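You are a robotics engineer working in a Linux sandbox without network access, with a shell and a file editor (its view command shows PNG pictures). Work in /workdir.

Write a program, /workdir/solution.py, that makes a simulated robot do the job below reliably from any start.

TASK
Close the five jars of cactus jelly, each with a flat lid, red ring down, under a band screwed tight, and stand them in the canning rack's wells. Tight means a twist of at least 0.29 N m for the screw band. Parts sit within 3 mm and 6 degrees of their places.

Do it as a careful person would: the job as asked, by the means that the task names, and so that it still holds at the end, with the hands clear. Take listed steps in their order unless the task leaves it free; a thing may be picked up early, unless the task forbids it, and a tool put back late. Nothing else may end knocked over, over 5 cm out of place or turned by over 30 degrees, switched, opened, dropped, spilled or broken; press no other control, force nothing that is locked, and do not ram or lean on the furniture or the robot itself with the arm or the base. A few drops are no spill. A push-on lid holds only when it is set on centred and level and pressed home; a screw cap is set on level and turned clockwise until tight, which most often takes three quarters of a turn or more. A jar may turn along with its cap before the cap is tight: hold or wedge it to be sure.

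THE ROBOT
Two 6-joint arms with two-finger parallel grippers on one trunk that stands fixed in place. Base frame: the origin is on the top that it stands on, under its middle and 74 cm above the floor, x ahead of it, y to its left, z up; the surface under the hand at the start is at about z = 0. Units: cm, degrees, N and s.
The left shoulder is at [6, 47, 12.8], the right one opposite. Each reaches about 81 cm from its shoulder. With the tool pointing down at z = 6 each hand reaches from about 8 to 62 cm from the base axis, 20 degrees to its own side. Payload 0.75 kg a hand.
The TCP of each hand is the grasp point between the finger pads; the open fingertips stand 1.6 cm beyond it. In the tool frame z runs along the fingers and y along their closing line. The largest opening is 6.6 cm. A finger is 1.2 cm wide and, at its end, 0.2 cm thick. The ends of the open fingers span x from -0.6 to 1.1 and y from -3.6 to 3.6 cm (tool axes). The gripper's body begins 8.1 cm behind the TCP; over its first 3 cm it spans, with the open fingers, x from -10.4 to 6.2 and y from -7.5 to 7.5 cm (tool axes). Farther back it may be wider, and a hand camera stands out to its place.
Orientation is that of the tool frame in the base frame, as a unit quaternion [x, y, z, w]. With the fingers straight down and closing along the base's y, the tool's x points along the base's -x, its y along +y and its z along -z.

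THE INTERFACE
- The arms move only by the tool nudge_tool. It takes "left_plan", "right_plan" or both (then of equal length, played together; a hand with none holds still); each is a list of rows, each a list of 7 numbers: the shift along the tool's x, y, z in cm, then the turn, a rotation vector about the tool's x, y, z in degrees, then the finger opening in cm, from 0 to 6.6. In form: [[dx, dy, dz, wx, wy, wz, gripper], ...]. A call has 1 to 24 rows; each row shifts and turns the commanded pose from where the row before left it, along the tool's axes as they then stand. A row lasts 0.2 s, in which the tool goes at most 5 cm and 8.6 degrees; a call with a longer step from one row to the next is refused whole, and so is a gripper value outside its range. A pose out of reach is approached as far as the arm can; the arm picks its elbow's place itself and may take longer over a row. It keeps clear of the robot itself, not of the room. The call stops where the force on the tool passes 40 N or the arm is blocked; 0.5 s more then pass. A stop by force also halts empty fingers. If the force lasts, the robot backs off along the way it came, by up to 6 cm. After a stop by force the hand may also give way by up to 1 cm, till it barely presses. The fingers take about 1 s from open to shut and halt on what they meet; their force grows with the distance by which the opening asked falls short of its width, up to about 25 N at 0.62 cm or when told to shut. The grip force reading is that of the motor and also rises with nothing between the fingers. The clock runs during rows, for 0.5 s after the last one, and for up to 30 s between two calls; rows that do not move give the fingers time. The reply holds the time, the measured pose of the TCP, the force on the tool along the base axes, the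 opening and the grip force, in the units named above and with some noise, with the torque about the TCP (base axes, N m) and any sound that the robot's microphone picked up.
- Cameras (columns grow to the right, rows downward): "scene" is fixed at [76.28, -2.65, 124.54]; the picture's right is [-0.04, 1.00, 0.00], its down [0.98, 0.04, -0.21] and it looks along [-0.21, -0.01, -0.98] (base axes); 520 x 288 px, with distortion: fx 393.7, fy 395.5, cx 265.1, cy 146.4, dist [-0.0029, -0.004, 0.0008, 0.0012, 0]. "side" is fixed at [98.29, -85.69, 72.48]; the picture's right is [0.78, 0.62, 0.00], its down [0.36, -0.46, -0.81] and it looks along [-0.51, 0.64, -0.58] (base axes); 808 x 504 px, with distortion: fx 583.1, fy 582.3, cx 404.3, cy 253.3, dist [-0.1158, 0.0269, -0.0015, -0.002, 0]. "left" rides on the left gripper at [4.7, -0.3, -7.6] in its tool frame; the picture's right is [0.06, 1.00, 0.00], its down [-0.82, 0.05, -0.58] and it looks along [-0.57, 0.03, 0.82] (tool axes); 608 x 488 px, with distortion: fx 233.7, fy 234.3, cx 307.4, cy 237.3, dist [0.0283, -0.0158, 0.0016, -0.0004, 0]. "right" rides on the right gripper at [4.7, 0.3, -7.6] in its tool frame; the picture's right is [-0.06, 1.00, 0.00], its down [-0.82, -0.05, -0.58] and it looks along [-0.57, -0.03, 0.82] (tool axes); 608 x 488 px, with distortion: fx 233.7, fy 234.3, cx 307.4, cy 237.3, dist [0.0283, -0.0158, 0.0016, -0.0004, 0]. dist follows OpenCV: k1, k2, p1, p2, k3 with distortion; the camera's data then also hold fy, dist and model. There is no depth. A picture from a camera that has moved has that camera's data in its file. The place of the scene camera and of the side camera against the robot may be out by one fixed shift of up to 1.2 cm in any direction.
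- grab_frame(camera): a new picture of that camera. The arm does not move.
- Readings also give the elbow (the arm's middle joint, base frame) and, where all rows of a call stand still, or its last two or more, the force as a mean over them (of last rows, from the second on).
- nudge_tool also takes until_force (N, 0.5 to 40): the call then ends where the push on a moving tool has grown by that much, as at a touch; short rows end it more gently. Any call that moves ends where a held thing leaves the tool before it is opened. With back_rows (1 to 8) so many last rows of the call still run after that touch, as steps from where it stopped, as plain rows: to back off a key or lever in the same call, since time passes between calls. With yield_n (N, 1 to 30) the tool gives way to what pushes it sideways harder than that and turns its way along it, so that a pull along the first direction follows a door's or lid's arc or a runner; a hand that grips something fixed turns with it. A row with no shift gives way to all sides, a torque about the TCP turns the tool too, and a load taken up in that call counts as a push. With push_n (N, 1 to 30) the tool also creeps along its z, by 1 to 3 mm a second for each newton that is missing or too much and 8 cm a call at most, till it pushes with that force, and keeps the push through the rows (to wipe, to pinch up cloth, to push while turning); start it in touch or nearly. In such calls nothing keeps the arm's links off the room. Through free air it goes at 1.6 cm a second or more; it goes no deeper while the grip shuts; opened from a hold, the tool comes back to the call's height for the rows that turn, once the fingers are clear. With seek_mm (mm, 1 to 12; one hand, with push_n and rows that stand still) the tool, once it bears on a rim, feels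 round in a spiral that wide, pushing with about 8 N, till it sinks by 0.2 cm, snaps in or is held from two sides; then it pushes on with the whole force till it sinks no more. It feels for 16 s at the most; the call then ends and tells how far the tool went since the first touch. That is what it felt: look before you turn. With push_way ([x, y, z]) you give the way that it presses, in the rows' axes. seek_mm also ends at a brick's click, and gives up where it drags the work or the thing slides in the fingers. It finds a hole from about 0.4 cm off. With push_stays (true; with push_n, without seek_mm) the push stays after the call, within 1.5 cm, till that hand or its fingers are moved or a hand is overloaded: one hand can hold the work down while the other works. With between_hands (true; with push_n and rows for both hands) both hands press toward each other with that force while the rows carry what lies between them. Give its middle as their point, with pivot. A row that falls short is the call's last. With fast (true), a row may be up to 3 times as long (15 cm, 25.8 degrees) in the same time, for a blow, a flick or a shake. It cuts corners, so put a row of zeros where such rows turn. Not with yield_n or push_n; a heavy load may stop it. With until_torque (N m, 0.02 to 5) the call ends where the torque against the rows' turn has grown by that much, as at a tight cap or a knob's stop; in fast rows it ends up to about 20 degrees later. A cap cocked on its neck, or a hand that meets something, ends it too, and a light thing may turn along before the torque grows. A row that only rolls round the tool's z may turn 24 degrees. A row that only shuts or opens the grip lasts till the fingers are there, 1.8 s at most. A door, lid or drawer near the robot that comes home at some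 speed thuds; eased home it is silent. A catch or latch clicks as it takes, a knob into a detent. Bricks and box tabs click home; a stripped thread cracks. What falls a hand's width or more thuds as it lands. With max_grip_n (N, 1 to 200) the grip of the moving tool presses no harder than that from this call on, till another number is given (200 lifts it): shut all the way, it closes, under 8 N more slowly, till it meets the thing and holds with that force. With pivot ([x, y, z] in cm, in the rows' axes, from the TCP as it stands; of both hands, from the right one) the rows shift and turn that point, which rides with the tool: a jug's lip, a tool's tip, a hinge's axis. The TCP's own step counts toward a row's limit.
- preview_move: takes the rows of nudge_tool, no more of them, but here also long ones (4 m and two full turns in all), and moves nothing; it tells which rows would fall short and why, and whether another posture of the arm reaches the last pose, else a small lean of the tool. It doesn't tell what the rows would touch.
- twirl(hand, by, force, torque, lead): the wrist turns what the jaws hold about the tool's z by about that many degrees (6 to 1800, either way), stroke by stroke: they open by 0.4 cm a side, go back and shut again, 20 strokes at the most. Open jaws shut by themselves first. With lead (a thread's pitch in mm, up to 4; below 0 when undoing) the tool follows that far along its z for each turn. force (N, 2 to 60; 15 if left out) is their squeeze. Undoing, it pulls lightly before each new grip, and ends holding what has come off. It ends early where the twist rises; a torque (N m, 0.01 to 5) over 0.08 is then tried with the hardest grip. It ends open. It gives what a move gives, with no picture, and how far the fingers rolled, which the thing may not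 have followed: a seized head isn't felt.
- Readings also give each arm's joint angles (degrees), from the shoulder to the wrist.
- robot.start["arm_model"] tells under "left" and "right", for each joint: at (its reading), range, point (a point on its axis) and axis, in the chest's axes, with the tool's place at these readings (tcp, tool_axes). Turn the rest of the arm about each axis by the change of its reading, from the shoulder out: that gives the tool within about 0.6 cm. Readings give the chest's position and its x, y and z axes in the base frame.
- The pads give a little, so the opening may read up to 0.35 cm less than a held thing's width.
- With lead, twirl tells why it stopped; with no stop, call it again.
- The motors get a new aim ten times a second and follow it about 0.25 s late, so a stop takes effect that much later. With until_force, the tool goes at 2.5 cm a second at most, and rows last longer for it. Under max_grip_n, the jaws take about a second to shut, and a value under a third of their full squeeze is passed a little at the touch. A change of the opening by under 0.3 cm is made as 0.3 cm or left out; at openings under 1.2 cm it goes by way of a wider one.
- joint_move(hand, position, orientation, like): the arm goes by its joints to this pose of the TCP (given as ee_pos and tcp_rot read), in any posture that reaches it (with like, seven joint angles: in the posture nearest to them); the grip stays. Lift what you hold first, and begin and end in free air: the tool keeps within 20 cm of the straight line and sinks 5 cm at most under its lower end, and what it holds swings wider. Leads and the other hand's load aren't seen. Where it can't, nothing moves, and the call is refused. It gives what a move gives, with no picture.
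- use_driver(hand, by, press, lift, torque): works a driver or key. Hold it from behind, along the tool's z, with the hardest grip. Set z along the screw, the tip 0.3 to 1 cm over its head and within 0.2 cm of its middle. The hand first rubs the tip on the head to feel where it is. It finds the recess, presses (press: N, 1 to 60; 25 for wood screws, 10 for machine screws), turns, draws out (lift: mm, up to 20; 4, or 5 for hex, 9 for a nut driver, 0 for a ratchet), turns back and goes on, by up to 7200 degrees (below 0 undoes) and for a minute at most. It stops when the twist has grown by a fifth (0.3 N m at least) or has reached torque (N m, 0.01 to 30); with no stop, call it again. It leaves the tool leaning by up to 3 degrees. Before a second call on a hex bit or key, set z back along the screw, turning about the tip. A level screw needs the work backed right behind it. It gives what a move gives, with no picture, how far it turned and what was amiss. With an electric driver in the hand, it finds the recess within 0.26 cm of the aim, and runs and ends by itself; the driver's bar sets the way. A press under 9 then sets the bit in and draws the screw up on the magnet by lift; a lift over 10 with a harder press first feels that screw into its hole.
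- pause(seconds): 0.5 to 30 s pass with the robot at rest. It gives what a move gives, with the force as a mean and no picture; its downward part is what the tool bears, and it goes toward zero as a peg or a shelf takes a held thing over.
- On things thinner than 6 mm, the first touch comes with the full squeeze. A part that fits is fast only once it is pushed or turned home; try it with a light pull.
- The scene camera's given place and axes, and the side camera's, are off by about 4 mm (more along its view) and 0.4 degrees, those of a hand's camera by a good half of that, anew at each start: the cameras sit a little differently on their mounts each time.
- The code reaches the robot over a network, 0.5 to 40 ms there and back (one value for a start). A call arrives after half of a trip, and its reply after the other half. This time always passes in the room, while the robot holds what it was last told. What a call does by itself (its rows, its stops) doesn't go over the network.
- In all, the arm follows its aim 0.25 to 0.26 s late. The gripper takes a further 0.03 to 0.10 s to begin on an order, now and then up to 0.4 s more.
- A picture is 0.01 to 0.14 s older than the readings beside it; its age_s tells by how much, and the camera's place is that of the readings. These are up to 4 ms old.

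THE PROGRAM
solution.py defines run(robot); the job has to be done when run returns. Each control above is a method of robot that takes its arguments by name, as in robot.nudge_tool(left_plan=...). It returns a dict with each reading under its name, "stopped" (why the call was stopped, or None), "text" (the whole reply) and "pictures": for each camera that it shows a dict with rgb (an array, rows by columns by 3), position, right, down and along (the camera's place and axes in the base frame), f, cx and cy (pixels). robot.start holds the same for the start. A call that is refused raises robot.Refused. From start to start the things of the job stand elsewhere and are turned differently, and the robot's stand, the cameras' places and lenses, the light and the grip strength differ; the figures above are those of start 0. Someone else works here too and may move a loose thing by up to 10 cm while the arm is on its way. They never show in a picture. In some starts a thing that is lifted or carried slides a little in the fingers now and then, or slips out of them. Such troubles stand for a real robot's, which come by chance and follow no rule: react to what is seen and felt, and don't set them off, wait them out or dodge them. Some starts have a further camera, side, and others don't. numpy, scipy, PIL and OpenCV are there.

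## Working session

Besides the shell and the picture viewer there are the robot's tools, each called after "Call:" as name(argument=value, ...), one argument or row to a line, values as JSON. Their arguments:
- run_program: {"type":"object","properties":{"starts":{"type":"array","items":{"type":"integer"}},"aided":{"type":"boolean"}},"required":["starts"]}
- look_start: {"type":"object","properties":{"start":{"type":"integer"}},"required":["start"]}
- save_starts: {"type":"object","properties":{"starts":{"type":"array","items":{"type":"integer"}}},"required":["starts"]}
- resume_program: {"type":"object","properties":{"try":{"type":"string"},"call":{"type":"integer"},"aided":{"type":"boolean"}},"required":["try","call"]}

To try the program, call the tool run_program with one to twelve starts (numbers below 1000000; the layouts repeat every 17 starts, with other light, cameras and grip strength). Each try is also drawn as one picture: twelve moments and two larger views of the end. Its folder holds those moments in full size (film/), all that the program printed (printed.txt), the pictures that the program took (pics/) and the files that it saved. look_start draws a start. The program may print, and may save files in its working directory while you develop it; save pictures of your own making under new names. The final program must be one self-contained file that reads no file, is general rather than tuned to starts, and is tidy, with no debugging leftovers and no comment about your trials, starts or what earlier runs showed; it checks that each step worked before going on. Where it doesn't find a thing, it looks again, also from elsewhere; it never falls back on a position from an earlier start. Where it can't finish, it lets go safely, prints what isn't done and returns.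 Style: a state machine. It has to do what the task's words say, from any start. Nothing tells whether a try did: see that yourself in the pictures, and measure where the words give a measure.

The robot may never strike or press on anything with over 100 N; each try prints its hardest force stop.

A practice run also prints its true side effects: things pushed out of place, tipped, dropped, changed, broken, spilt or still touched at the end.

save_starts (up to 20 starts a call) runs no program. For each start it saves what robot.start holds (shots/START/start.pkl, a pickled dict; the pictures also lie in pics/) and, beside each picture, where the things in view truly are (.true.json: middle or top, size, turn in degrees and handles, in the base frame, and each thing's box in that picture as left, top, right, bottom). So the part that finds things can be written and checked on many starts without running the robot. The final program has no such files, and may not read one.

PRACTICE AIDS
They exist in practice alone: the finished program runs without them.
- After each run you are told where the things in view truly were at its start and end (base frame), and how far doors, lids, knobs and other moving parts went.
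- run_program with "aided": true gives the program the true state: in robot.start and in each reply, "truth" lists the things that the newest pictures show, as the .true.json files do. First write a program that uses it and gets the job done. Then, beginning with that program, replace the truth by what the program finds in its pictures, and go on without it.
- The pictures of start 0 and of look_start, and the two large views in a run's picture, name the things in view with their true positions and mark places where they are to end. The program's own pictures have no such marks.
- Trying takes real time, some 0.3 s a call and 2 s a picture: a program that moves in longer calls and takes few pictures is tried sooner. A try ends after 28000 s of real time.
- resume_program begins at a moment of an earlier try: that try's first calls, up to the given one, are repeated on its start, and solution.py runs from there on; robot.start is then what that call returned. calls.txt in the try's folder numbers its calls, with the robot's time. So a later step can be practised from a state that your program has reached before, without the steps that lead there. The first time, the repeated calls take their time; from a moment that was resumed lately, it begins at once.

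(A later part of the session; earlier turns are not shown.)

```bash
cd /workdir && wc -l src/*.py && cat dv.sh && cat src/f_job.py | sed -n 1,520p
```

```text
    92 src/a_base.py
   405 src/b_vision.py
   436 src/c_arm.py
    82 src/d_find.py
   158 src/e_room.py
   931 src/f_job.py
    58 src/z_dev.py
  2162 total
#!/bin/bash
# dv.sh [resume-run call] [STOP] [extra code] : writes the development stub
cat > /workdir/solution.py <<EOT
import sys; sys.path.insert(0,'/workdir')
import lib
from lib import *
lib.RESUME=$([ -n "$1" ] && [ "$1" != - ] && echo "('$1',$2)" || echo None)
lib.STOP=${3:-None}
$(printf "%b" "$4")
def run(robot):
    try: lib.dev_run(robot)
    except SystemExit: pass
EOT
cd /workdir && python -c "import runpy; runpy.run_path(\"solution.py\"); print(\"stub ok\")"


# ---------------------------------------------------------------- the job

JAR_HEIGHT, CLOSED_HEIGHT = BULK["jar"][1], BULK["closed jar"][1]
LID_RISE = 0.19  # a seated lid's top above the rim
BAND_RISE = 1.3  # a band's top above the rim, when it is well round the lid and not yet on the thread
JAR_WEIGHT, LID_SQUEEZE, SWIVEL_SQUEEZE = 4.0, 9.0, 9.0  # N
KINDS = ("jar", "lid", "band")  # in the order in which they are put together
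TIGHT, MOST_STROKES = 0.29, 8  # N m, and tries to reach it
MOST_TROUBLES, MOST_SETBACKS = 40, 8  # in all, and without any progress between them
NECK_GRIP, LYING_GRIP, BAND_GRIP = 0.75, 1.1, 1.7  # from the top of an open jar, of a lying one and of a closed one
RAISED_PITCH = 42.0
ROOT_PITCHES, YAWS = (32.0, 44.0, 54.0, 62.0), (0, 10, -10, 20, -20, 30, -30)
# Views for calibration: ahead, aside, distance, pitch, roll and yaw.
VIEWS = [(-6, -6, 28, 0, 0, 0), (-4, 6, 26, 0, 60, 0), (0, 0, 24, 5, 130, 0), (0, -3, 24, 10, 60, 0), (8, 0, 26, 30, 0, 0),
         (0, -3, 24, 15, -60, 0), (-2, 2, 24, 5, -130, 0), (-3, -2, 22, 22, -55, 35), (-2, -3, 22, 28, 0, -30)]
# Where missing parts are looked for, from the middle of the mat or the board: ahead, and outward.
SEARCH = [(-3, 0), (-22, 14), (-24, -3), (-6, 20), (10, 20), (8, -9), (8, 9), (-12, -9), (0, -22), (-12, -24)]


class Grip:
    """Where a point of the tool goes, counted from the top of a part, and how the tool is turned.

    Its stops are the places that it passes there: how far ahead, and how far up."""

    def __init__(self, point, offset, r, stops=((0.0, 0.0), (0.0, 3.0))):
        self.point, self.offset, self.r = point, offset, r
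        self.ahead = unit(cross(r[:, 1], UP))
        self.stops = [offset + ahead * self.ahead + up * UP for ahead, up in stops]


def lid_grips(yaw, normal, height):
    """A lid is wider than the fingertips open, so they come down beyond its middle and draw back round it."""
    for off, pitch in itertools.product((0, 20, -20, 40, -40), (40, 32, 46, 22)):
        tilt = swing(UP, normal)
        r = tilt @ attitude(yaw + off, pitch)
        depth = np.clip(height - 3.3 * abs(r[2, 1]) + 0.05, 0.3, 1.25)
        beyond_middle = max((depth - 0.1) * np.tan((pitch + 11.3) * RADIAN) + 0.15, 0.8 + 0.55 * (depth - 0.3))
        yield Grip(HEEL, tilt @ (beyond_middle * heading(yaw + off) - depth * UP), r, ((0.0, 0.0), (1.7, 0.0), (1.7, 3.0)))


def band_grips(yaw, normal):
    """A band is pinched by its wall."""
    for off, pitch, side in itertools.product((0, 25, -25, 50, -50), (15, 3, 27), (1, -1)):
        r = swing(UP, normal) @ attitude(yaw + off, pitch)
        yield Grip(PAD, -side * 3.25 * r[:, 1] - (0.55 - 0.5 * np.sin(pitch * RADIAN)) * normal, r)


def neck_grips(yaw, pitch):
    return [Grip(WAIST, -NECK_GRIP * UP, attitude(yaw + off, pitch), ((0.0, 0.0), (0.0, 3.2))) for off in YAWS]


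def lying_grips(jar):
    """The fingers come down before the mouth, as low as they can, and slide onto the neck."""
    for bank, pitch in itertools.product((0, 7, -7, 13, -13, 19, -19), (8, 0, 16)):
        r = turn(jar.normal, bank) @ attitude(bearing(jar.normal), pitch)
        low = min(3.3 * abs(r[2, 1]) - 0.7, 0.0)
        yield Grip(WAIST, -LYING_GRIP * jar.normal, r, ((1.5, 4.2), (1.5, 1.9), (1.5, low), (0.0, low), (0.0, 0.0)))


def raisings(jar, grip, goal, last_yaw):
    """Ways to stand a lying jar up, as places of its neck and attitudes: round its foot, off the table, and round to a goal."""
    yaw, across, swivel = bearing(jar.normal), grip.r[:, 1], angle_between(grip.r[:, 2], -jar.normal) - RAISED_PITCH
    edge, nearest = jar.foot + 3.2 * cross(across, jar.normal), wrap(last_yaw - yaw)
    arc = [edge + turn(across, -swivel * k / 3) @ (jar.centre + grip.offset - edge) for k in (1, 2, 3)]
    for by, share in itertools.product((nearest, nearest - np.copysign(360, nearest)), (0, 0.2, 0.4)):
        places = [at_height(arc[-1], jar.centre[2] + 7.6), *np.linspace(at_height(arc[-1], goal[2]), goal, 4)]
        turns = [attitude(yaw + by * part, RAISED_PITCH) for part in np.linspace(share, 1, 5)]
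        yield [(at, grip.r) for at in arc] + list(zip(places, turns))


def root_grips(yaw, pitch):
    """A closed jar is wider than the fingertips open, so they come down beyond it and their roots take its band."""
    return [Grip(ROOT, -BAND_GRIP * UP, attitude(yaw + off, pitch), ((0.0, 0.0), (0.0, 4.6))) for off in YAWS]


def crowding(gap):
    """The cost of having no more room than this."""
    return np.exp(-1.5 * np.maximum(gap, -5.0))


def levelled(r, held):
    """The tool's axes, turned so that what it holds is level."""
    return swing(r @ held.normal, UP) @ r


def seen_well(part, quality=0.4):
    return part.quality > quality and part.shown > 0.3


class Work(Part):
    """The jar that is being closed: the kind of part that is uppermost on it, and how far its band has been turned."""

    def __init__(self, centre, closed=False):
        super().__init__("jar", centre)
        self.top, self.strokes, self.tight = "band" if closed else "jar", int(closed), closed


class Job:
    """The states of the job. Each does one step, checks it, and gives the state that comes next."""

    def __init__(self, robot):
        self.link, self.room = Link(robot), Room(Shot(robot.start["pictures"]["scene"]))
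        self.arms = self.left, self.right = [Arm(self.link, hand, self.room) for hand in ("left", "right")]
        self.busy = self.left  # the arm that worked last
        self.station = None  # the spot of the mat where the jars are closed
        self.work = None
        self.stowed = {}  # the closed jars, by their wells
        self.tried = []  # the ways to the rack that have been begun with the jar in work
        self.free_twists = []  # what it takes to turn a band that is still loose
        self.troubles = self.setbacks = self.slack_bands = 0

    def run(self, state):
        while state:
            checkpoint(self, state)  # DEV
            try:
                state = state()
            except Trouble as trouble:
                state = self.recover(trouble)

    @property
    def change(self):
        """A step that has failed is tried again from another side."""
        return (0, 0, 12, -12, 22, -22)[self.setbacks % 6]

    # ------------------------------------------------------------ looking

    def make_way_for(self, arm):
        """One arm works at a time; the other waits on its own side."""
        (self.left if arm is self.right else self.right).park()
        self.busy = arm
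        return arm

    def scene(self):
        return Shot(self.link.call("grab_frame", camera="scene")["pictures"]["scene"])

    def domain(self, arm):
        """The fixture that an arm takes its parts from, and their kinds."""
        return (self.room.mat, ("lid", "band")) if arm is self.left else (self.room.board, ("jar",))

    def loose(self, kind):
        return [part for part in self.room.of_kind(kind) if part is not self.work]

    def missing(self, kind):
        """How many parts of a kind must be lying loose without being known."""
        used = self.work is not None and KINDS.index(kind) <= KINDS.index(self.work.top)
        held = sum(arm.held.kind in (kind, "closed jar") for arm in self.arms if arm.held)
        lying = len(self.loose("lying jar")) if kind == "jar" else 0
        return WELLS - len(self.stowed) - used - held - lying - len(self.loose(kind))

    def notice(self, shot, kinds):
        """Takes note of the loose parts that a picture shows near by. One too many is one that has been moved."""
        self.room.hide_card(shot)
        taken = [jar for jar in (self.work, *self.stowed.values()) if jar]
        found = [part for part in parts_in(shot, kinds, USUAL_TOP[kinds[0]] - 0.5) if part.shown > 0.55
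                 and size(part.centre - shot.origin) < 40 and all(apart(part.centre, jar.centre) > 6 for jar in taken)
                 and (part.kind != "jar" or abs(part.foot[2] - self.room.floor(part.foot)) < 1.5)]
        new = [part for part in found if all(apart(part.centre, known.centre) > 3.5 for known in self.loose(part.kind))]
        for part in found:
            self.room.learn(part)
        for part in new:
            tell(self, "new", part)  # DEV
            unseen = [known for known in self.loose(part.kind) if known not in found and apart(known.centre, part.centre) < 12]
            if unseen and self.missing(part.kind) < 0:
                self.room.forget(min(unseen, key=lambda known: apart(known.centre, part.centre)))
        if "jar" in kinds and self.missing("jar") > 0:
            shot = copy.copy(shot)
            shot.clear = shot.clear.copy()
            for jar in (*taken, *self.loose("jar")):
                shot.hide_ahead(jar.outline(), 3)
            for jar in lying_jars_in(shot, self.room.floor):
                tell(self, "new", jar)  # DEV
                self.room.learn(jar)

    def search(self, arm):
        """Looks over an arm's side of the top, from place after place, till all its parts are known."""
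        fixture, kinds = self.domain(arm)
        for ahead, outward in SEARCH:
            if max(map(self.missing, kinds)) > 0:
                place = fixture.world([ahead, outward * np.sign(arm.shoulder[1]), USUAL_TOP[kinds[0]] - 1])
                if shot := self.make_way_for(arm).try_view(place, 22, 10 if ahead > -20 else -4, yaw=self.change):
                    self.notice(shot, kinds)

    def calibrate(self, arm):
        """Learns the errors of an arm's readings. Gives the rack and the parts as that arm sees them."""
        room, (fixture, kinds) = self.room, self.domain(arm)
        axes = turn(UP, arm.facing(fixture.origin))
        middle = at_height(arm.shoulder, USUAL_TOP[kinds[0]]) + min(apart(arm.shoulder, fixture.origin), 45) * axes[:, 0]
        shots = [arm.view(middle + axes @ [ahead, aside, 0], *pose, study_fingers=True) for ahead, aside, *pose in VIEWS]
        for shot in shots:
            room.hide_card(shot)
        adjust(arm, shots, kinds)
        rack = room.rack
        for distance, pitch in ((24, 25), (20, 46)):
            shot = arm.view(at_height(rack.origin, WELL_HEIGHT), distance, pitch)
            rack = find_rack(shot, rack, 4.0)
            for k, well in wells_in(shot, rack).items():
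                arm.note(shot, ("well", k), WELL_HEIGHT, well)
        places = arm.model.calibrate()
        wells = {key[1]: at for key, at in places.items() if key[0] == "well"}
        if len(wells) < 3:
            raise Trouble("the rack's wells are not seen")
        log("calibrated", arm.hand, len(arm.model.sightings), arm.model.error, arm.model.fitness, len(wells), rack.yaw)  # DEV
        arm.park()
        keys = [sighting[1] for sighting in arm.model.sightings]
        parts = [Part(key[0], at) for key, at in places.items() if key[0] in kinds and keys.count(key) > 1]
        return rack_through(wells, np.ones(len(wells)), rack), parts

    def join_frames(self, seen):
        """Each arm tells how far off the rack is, though not quite which way; together they tell where it is."""
        def misfit(x):
            return [apart(x, arm.shoulder) - apart(rack.origin, arm.shoulder) for arm, (rack, _) in seen.items()]

        origin = at_height(least_squares(misfit, self.room.rack.origin[:2]).x, 0.0)
        log("scene shift", origin - self.room.rack.origin, origin)  # DEV
        self.room.shift(origin - self.room.rack.origin)
        for arm, (rack, parts) in seen.items():
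            error = arm.facing(origin) - arm.facing(rack.origin)
            arm.model.error[0] += error * arm.model.axes[0, 2]
            for part in parts:
                self.room.learn(part.moved(arm.shoulder - turn(UP, error) @ arm.shoulder, turn(UP, error)))
            self.room.rack = Spot(*origin[:2], rack.yaw + error)
            log("  ", arm.hand, "%.2f %.2f" % (error, self.room.rack.yaw))  # DEV

    def examine(self, shot, part, reach=2.5):
        """Finds a part again in a picture from close by. Where it is gone, notes what is seen instead."""
        found = locate_tilted(shot, locate(shot, part.kind, part.centre, part.normal, reach, 0.6 * reach, 8.0))
        self.room.forget(part)
        tell(self, "examine", found)  # DEV
        if seen_well(found) and abs(found.centre[2] - part.centre[2]) < 1.8:
            if reach < 2 or kind_by_colour(shot, found.centre, found.normal) in (part.kind, None):
                return self.room.learn(found)
        self.notice(shot, ("jar",) if part.kind == "jar" else ("lid", "band"))
        raise Trouble(f"the {part.kind} is not where it was")

    def measure_hold(self, arm, shot):
        """Finds how a part sits in the fingers, where it may have slid or swivelled, and masks it in the picture."""
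        (p, r), held, fits = shot.tool, arm.held, []
        guess = held.moved(p, r)
        searches = [partial(locate_held, shot, held, 0.6, 6), partial(locate_held, shot, held, 1.5, 36)]
        if held.kind in ("lid", "band"):
            searches.insert(0, lambda: locate(shot, held.kind, guess.centre, guess.normal, 1.2, 0.8, 10.0).moved(-r.T @ p, r.T))
        for search in searches:
            found = search()
            log("hold", found.kind, "q %.2f %.2f" % (found.quality, found.shown), "moved", r @ (found.centre - held.centre), "%.1f" % angle_between(found.normal, held.normal), "w", arm.width, arm.read("finger_force"), "ahead/up", ((r @ (found.centre - HEEL)) @ np.array([cross(r[:, 1], UP), UP]).T), arm.touches(found))  # DEV
            fits += [found] if seen_well(found, 0.3) and arm.touches(found) else []
            if fits and fits[-1].quality > 0.45:
                break
        if fits:
            arm.held = max(fits, key=lambda fit: fit.quality - 0.04 * size(fit.centre - held.centre))
            tell(self, "hold", arm.held.moved(p, r))  # DEV
            shot.hide(arm.held.moved(p, r).outline(), 4)
        return bool(fits)

    def check_hold(self, arm):
        shot = arm.look()
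        if not (arm.gripping and (self.measure_hold(arm, shot) or arm.load)):
            raise Trouble(f"the {arm.held.kind} does not sit in the fingers as it should")
        return shot

    def top_of_work(self, arm):
        """The part that is uppermost on the jar in work, which may have been moved."""
        jar, others = self.work, [*self.stowed.values(), *self.loose("jar")]
        for distance, pitch in ((15, 20), (26, 15)):
            shot = arm.view(jar.centre, distance, pitch, yaw=self.change)
            self.room.hide_card(shot)
            tops = [top for top in parts_in(shot, KINDS, jar.centre[2] + 0.4) if abs(top.centre[2] - jar.centre[2]) < 2.5
                    and apart(top.centre, jar.centre) < 12 and all(apart(top.centre, other.centre) > 5 for other in others)]
            if tops:
                top = min(tops, key=lambda top: apart(top.centre, jar.centre))
                log("work shows", top.kind, "off %.2f rise %.2f lean %.1f" % (apart(top.centre, jar.centre), top.centre[2] - jar.centre[2], top.lean))  # DEV
                tell(self, "top", top)  # DEV
                return top, shot
        if self.setbacks > 3:
            self.room.forget(self.work)
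            self.work = None
        raise Trouble("the jar in work is not seen")

    # ------------------------------------------------------------ planning

    def room_for(self, arm, part, grip, spare=()):
        """How much room an arm has in a grip, and on the last bit of the way to it."""
        return min(arm.room_at(arm.posture(grip.point, part.centre + stop, grip.r), (part, *spare)) for stop in grip.stops)

    def best_grip(self, arm, parts, grips, spare=(), enough=0.75 * BERTH):
        """The first of these parts and its grips that has enough room, or else the one with the most."""
        tried = []
        for part in parts:
            for grip in grips(part):
                tried.append((self.room_for(arm, part, grip, spare), part, grip))
                if tried[-1][0] > enough:
                    return part, grip
        gap, part, grip = max(tried, key=lambda option: option[0], default=(-1, None, None))
        log("  ! little room", arm.hand, "%.2f" % gap)  # DEV
        if gap < 0:
            raise Trouble(f"the {arm.hand} hand has no room to take the next part" if tried else "a part is missing")
        return part, grip

    def jar_in(self, well):
        return Part("closed jar", at_height(wells_of(self.room.rack)[well], RACK_FLOOR + CLOSED_HEIGHT))

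    def waiting_jars(self):
        """The open jars in the order in which they are taken: those that crowd the rack go first."""
        return sorted(self.loose("jar"), key=lambda jar: apart(jar.centre, self.room.rack.origin))

    def gaps_round(self, jar):
        """By arm and pitch, the room in each grip on a closed jar: to the card, each well's jar and each waiting jar."""
        others, tables = [*map(self.jar_in, range(WELLS)), *self.waiting_jars()], {}
        for arm, pitch in itertools.product((self.left, self.right), ROOT_PITCHES):
            table = [np.full(1 + len(others), -np.inf)]
            for grip in root_grips(arm.facing(jar.centre), pitch):
                postures = [arm.posture(grip.point, jar.centre + stop, grip.r) for stop in grip.stops]
                if all(q is not None for q in postures):
                    points = np.vstack([arm.bulk(q) for q in postures])
                    gaps = [self.room.card_distance(points) - 0.5, *(other.distance(points).min() + 0.3 for other in others)]
                    table.append(np.minimum(gaps, min(min(0.12 * (q[2] - 22), 1.0 + 0.1 * abs(q[4])) for q in postures)))
            tables[arm, pitch] = np.array(table)
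        return tables

    def next_move(self, closed_jar, stands_in):
        """Plans the least crowded way to fill the rack, and gives its first move: the well, the arm and its pitch.

        A jar that neither arm can take all the way is handed over in a well that both reach."""
        free, waiting = set(range(WELLS)) - set(self.stowed), 1 + WELLS + np.arange(len(self.waiting_jars()))
        places = {well: self.gaps_round(self.jar_in(well)) for well in free}
        places.update(here=self.gaps_round(closed_jar), station=self.gaps_round(Part("closed jar", self.station + CLOSED_HEIGHT * UP)))

        @cache
        def move(source, well, filled):
            standing = [0, *(1 + k for k in (*self.stowed, *filled)), *waiting[len(filled):]]
            costs = {way: 0.1 + 0.002 * way[1] + 0.6 * (source == "here") * self.tried.count((well, *way))
                     + sum(crowding(places[end][way][:, standing].min(1).max()) for end in (source, well)) for way in places[well]}
            way = min(costs, key=costs.get)
            return 0.0 if source == "here" and well == stands_in else costs[way], well, *way

        def filling(well, filled):
            source = "station" if filled else "here"
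            ways = [[move(source, well, filled)]] + [[move(source, via, filled), move(via, well, filled)] for via in free - filled - {well, stands_in if not filled else None}]
            return min(ways, key=cost)

        def cost(moves):
            return sum(step[0] for step in moves)

        plan = min(([step for n, well in enumerate(order) for step in filling(well, frozenset(order[:n]))]
                    for order in itertools.permutations(free)), key=cost)
        log("plan", [("%.2f" % c, w, a.hand[0], int(p)) for c, w, a, p in plan])  # DEV
        return plan[0][1:]

    def room_to_deliver(self, arm, spot, pitch):
        jar = Part("jar", spot + JAR_HEIGHT * UP)
        return max(self.room_for(arm, jar, grip, self.room.parts) for grip in neck_grips(arm.facing(spot), pitch)[:5])

    def station_cost(self, spot):
        if self.left.posture(PAD, spot + 17 * UP, attitude(self.left.facing(spot))) is None:
            return np.inf
        lids = sorted(apart(lid.centre, spot) for lid in self.loose("lid")) + [np.inf] * 2
        gaps = [2 * (lids[0] - 6.5), lids[1] - 10.5, max(self.room_to_deliver(self.right, spot, pitch) for pitch in (45, 50))]
        return crowding(np.array(gaps)).sum() + 0.1 * len(self.bands_near(spot))

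    def bands_near(self, spot):
        return [band for band in self.loose("band") if apart(band.centre, spot) < 8.5]

    def free_spot(self, arm):
        """The spot of an arm's mat or board with the most room round it."""
        fixture, extent, room, reach = (self.room.mat, MAT_SIZE, 11.0, 42) if arm is self.left else (self.room.board, BOARD_SIZE, 18.0, 48)
        spots = fixture.world(box(*np.outer(np.array(extent) / 2 - 4.6, [-1, 1]), (MAT_TOP, MAT_TOP)))
        others = [self.station, self.station + 2 * EY, self.room.rack.origin, *(part.middle for part in self.room.parts)]
        return max(spots, key=lambda spot: min(room, *(apart(spot, at) for at in others)) - 0.03 * abs(apart(spot, arm.shoulder) - reach))

    def carrying_attitude(self, arm, place):
        """The tool's axes for setting down what it holds, from the side that has room; level, if it can be held so."""
        r = arm.pose[1] if arm.held.kind == "closed jar" else levelled(arm.pose[1], arm.held)
        yaw = arm.facing(place) - bearing(cross(r[:, 1], UP))
        top = place + BULK[arm.held.kind][1] * UP
        held, arm.held = arm.held, None
        gaps = {off: arm.room_at(arm.posture(held.centre, top, turn(UP, yaw + off) @ r), [self.work]) for off in (*YAWS, 40, -40)}
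        arm.held = held
        return turn(UP, yaw + max(gaps, key=lambda off: min(gaps[off], BERTH))) @ r

    # ------------------------------------------------------------ getting ready

    def survey(self):
        for arm in (self.right, self.left):
            arm.park()
        self.room.fit(self.scene())
        self.join_frames({arm: self.calibrate(arm) for arm in self.arms})
        for arm in self.arms:
            self.search(arm)
        return self.choose_station

    def choose_station(self):
        """The jars are closed near the corner of the mat that both hands reach; the mat keeps them from turning."""
        corner = np.array([3.8, 3.8, 0.0]) - np.array([*MAT_SIZE, 0.0]) / 2
        spots = [self.room.mat.world(corner + [x, y, MAT_TOP]) for x in (0, 1.5, 3.5, 6) for y in (0, 2)]
        self.station = min(spots, key=self.station_cost)
        log("station", self.station, len(self.room.parts))  # DEV
        return self.next_step

    def next_step(self):
        """Goes on with the jar in work, or else makes room for the next one and fetches it."""
        if self.work:
            return self.inspect_station
        if len(self.stowed) == WELLS:
            return self.finish
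        if not self.loose("jar"):
            return self.stand_up if self.loose("lying jar") else self.look_for_jars
        if self.left.held and self.left.held.kind == "band":
            return self.put_aside
        for band in self.bands_near(self.station):
            if not self.left.held:
                return partial(self.take_band, band, self.put_aside)
        crowded = any(apart(lid.centre, self.station) < 14 for lid in self.loose("lid"))
        return self.take_lid if crowded and not self.left.held else self.take_jar

    def set_down(self, arm, spot):
        """Stands what an arm holds on a spot and takes the hand away. Gives the part as it then stands."""
        def top(r):
            return spot - UP * ((np.vstack([arm.held.outline(), FINGER]) - arm.held.centre) @ r[2]).min()

        kind, r = arm.held.kind, self.carrying_attitude(arm, spot)
        arm.travel(arm.held.centre, top(r) + 3 * UP, r)
        if kind != "closed jar" and self.measure_hold(arm, arm.look()):
            r = levelled(r, arm.held)
        arm.put(arm.held.centre, top(r) + 0.6 * UP, r, step=0.8, exact=0.2)
        arm.put(arm.held.centre, top(r) + (0.1 - 0.09 * arm.load) * UP, step=0.25, learn=False)
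        self.leave(arm)
        return Part(kind, spot + BULK[kind][1] * UP)

    def leave(self, arm):
        """Lets go of what has been set down, and takes the fingers off it the way they came."""
        held, ahead = arm.held, unit(cross(arm.aim[1][:, 1], UP))
        if arm.load:
            arm.load = 0.0
            arm.shift(0.1 * UP, learn=False)
        arm.let_go(2.0 if held.kind == "band" else OPEN)
        if held.kind == "lid":
            arm.shift(-min(0.4, arm.pose[0][2] + arm.pose[1][2] @ HEEL - self.room.floor(arm.pose[0])) * UP, step=0.3, learn=False)
        arm.shift(1.5 * (ahead if held.kind == "lid" else UP), step=0.5, learn=False)
        arm.shift(3.2 * UP, step=0.9)
        if held.kind == "lid" and arm.fingers(5.6, force=LID_SQUEEZE) > 5.9:
            arm.held = held
            raise Trouble("the lid has stayed in the fingers")

    def put_aside(self):
        self.room.learn(self.set_down(self.make_way_for(self.left), self.free_spot(self.left)))
        return self.next_step

    # ------------------------------------------------------------ the open jar

    def look_for_jars(self):
        self.search(self.right)
        if not self.loose("jar") and not self.loose("lying jar"):
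            raise Trouble("no further jar is seen")
        return self.next_step

    def stand_up(self):
        """A lying jar is taken lightly by its neck and swivels as that is raised. Then it is gripped and stood on the board."""
        def seen(shot, reach):
            found = locate_lying(shot, jar.middle, bearing(jar.normal), self.room.floor(jar.middle), reach)
            tell(self, "lying", found)  # DEV
            self.room.forget(jar)
            if not seen_well(found, 0.33) or rim_paleness(shot, found) < 0.62:
                raise Trouble("the lying jar is not where it was")
            return self.room.learn(found)

        arm, jar = self.make_way_for(self.right), self.loose("lying jar")[0]
        arm.open()
        jar = seen(arm.view(jar.middle - 3 * heading(arm.facing(jar.middle)), 22, 3, yaw=self.change), 2.0)
        grip = self.best_grip(arm, [jar], lying_grips)[1]
        arm.travel(WAIST, jar.centre - 3.5 * jar.normal - 7.5 * grip.r[:, 2], grip.r, exact=0.15)
        jar = seen(arm.look(), 1.0)
        grip, spot = self.best_grip(arm, [jar], lying_grips)[1], self.free_spot(arm)
        above, *slide, neck = jar.centre + grip.stops + self.change / 60 * grip.r[:, 1]
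        arm.put(WAIST, above, grip.r, step=1.0)
        others = [other.outline()[:, 2].max() for other in self.room.of_kind("jar", "lying jar") if other is not jar]
        ways = raisings(jar, grip, at_height(spot, max([2.5, *others]) + JAR_HEIGHT + 0.5), arm.facing(spot))
        way = max(ways, key=lambda way: min(arm.room_along(arm.q, WAIST, way, [jar]), 0.6))
        log("way", arm.room_along(arm.q, WAIST, way, [jar]), [(at, round(bearing(r[:, 2]))) for at, r in way], to_vector(grip.r @ attitude(bearing(jar.normal)).T))  # DEV
        for at, exact in zip([*slide, neck], (0.06, 0.08, None, None)):
            arm.put(WAIST, at, step=0.35, exact=exact)
            log("at", arm.pose[0] + arm.pose[1] @ WAIST - at, arm.read("contact_force"), arm.q)  # DEV
        if arm.fingers(5.0, force=SWIVEL_SQUEEZE) < 5.8:
            raise Trouble("the fingers have missed the jar's neck")
        log("w", arm.width, arm.read("finger_force"))  # DEV
        self.room.forget(jar)
        for at, r in way[:3]:
            arm.put(WAIST, at, r, step=0.4, spin_step=2.5, learn=False)
            log("w", arm.width, arm.read("finger_force"), arm.pose[0] + arm.pose[1] @ WAIST - at)  # DEV
        arm.fingers(4.5)
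        arm.load = JAR_WEIGHT
        arm.put(WAIST, *way[3], step=0.4, spin_step=2.5, learn=False)
        arm.hold(Part("jar", way[3][0] + LYING_GRIP * UP), JAR_WEIGHT)
        self.check_hold(arm)
        for at, r in way[4:]:
            arm.put(WAIST, at, r, step=1.2, spin_step=5.0)
        self.room.learn(self.set_down(arm, spot))
        return self.next_step

    def take_jar(self):
        arm = self.make_way_for(self.right)
        rooms = {pitch: min(self.room_to_deliver(arm, self.station, pitch), BERTH) for pitch in (45, 40, 50, 55)}
        pitches = sorted(rooms, key=lambda pitch: -rooms[pitch])[:3]

        def grips(jar):
            return [grip for pitch in pitches for grip in neck_grips(arm.facing(jar.centre) + self.change, pitch)]

        arm.open()
        jar = self.best_grip(arm, self.waiting_jars(), grips)[0]
        shot = arm.view(jar.centre, 18, 22, yaw=self.change)
        self.notice(shot, ("jar",))
        jar, grip = self.best_grip(arm, [self.examine(shot, self.room.at(jar))], grips)
        arm.travel(WAIST, jar.centre - 2 * grip.ahead + 4 * UP, grip.r, exact=0.15)
        jar = self.examine(arm.look(), jar, 1.2)
        arm.put(WAIST, jar.centre + 1.7 * UP, step=0.7, exact=0.06)
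        arm.put(WAIST, jar.centre + 0.3 * UP, step=0.35, exact=0.1)
        arm.put(WAIST, jar.centre + grip.offset, step=0.3)
        log("at", arm.pose[0] + arm.pose[1] @ WAIST - jar.centre - grip.offset, arm.read("contact_force"))  # DEV
        if arm.fingers(5.0) < 5.8:
            raise Trouble("the fingers have missed the jar's neck")
```

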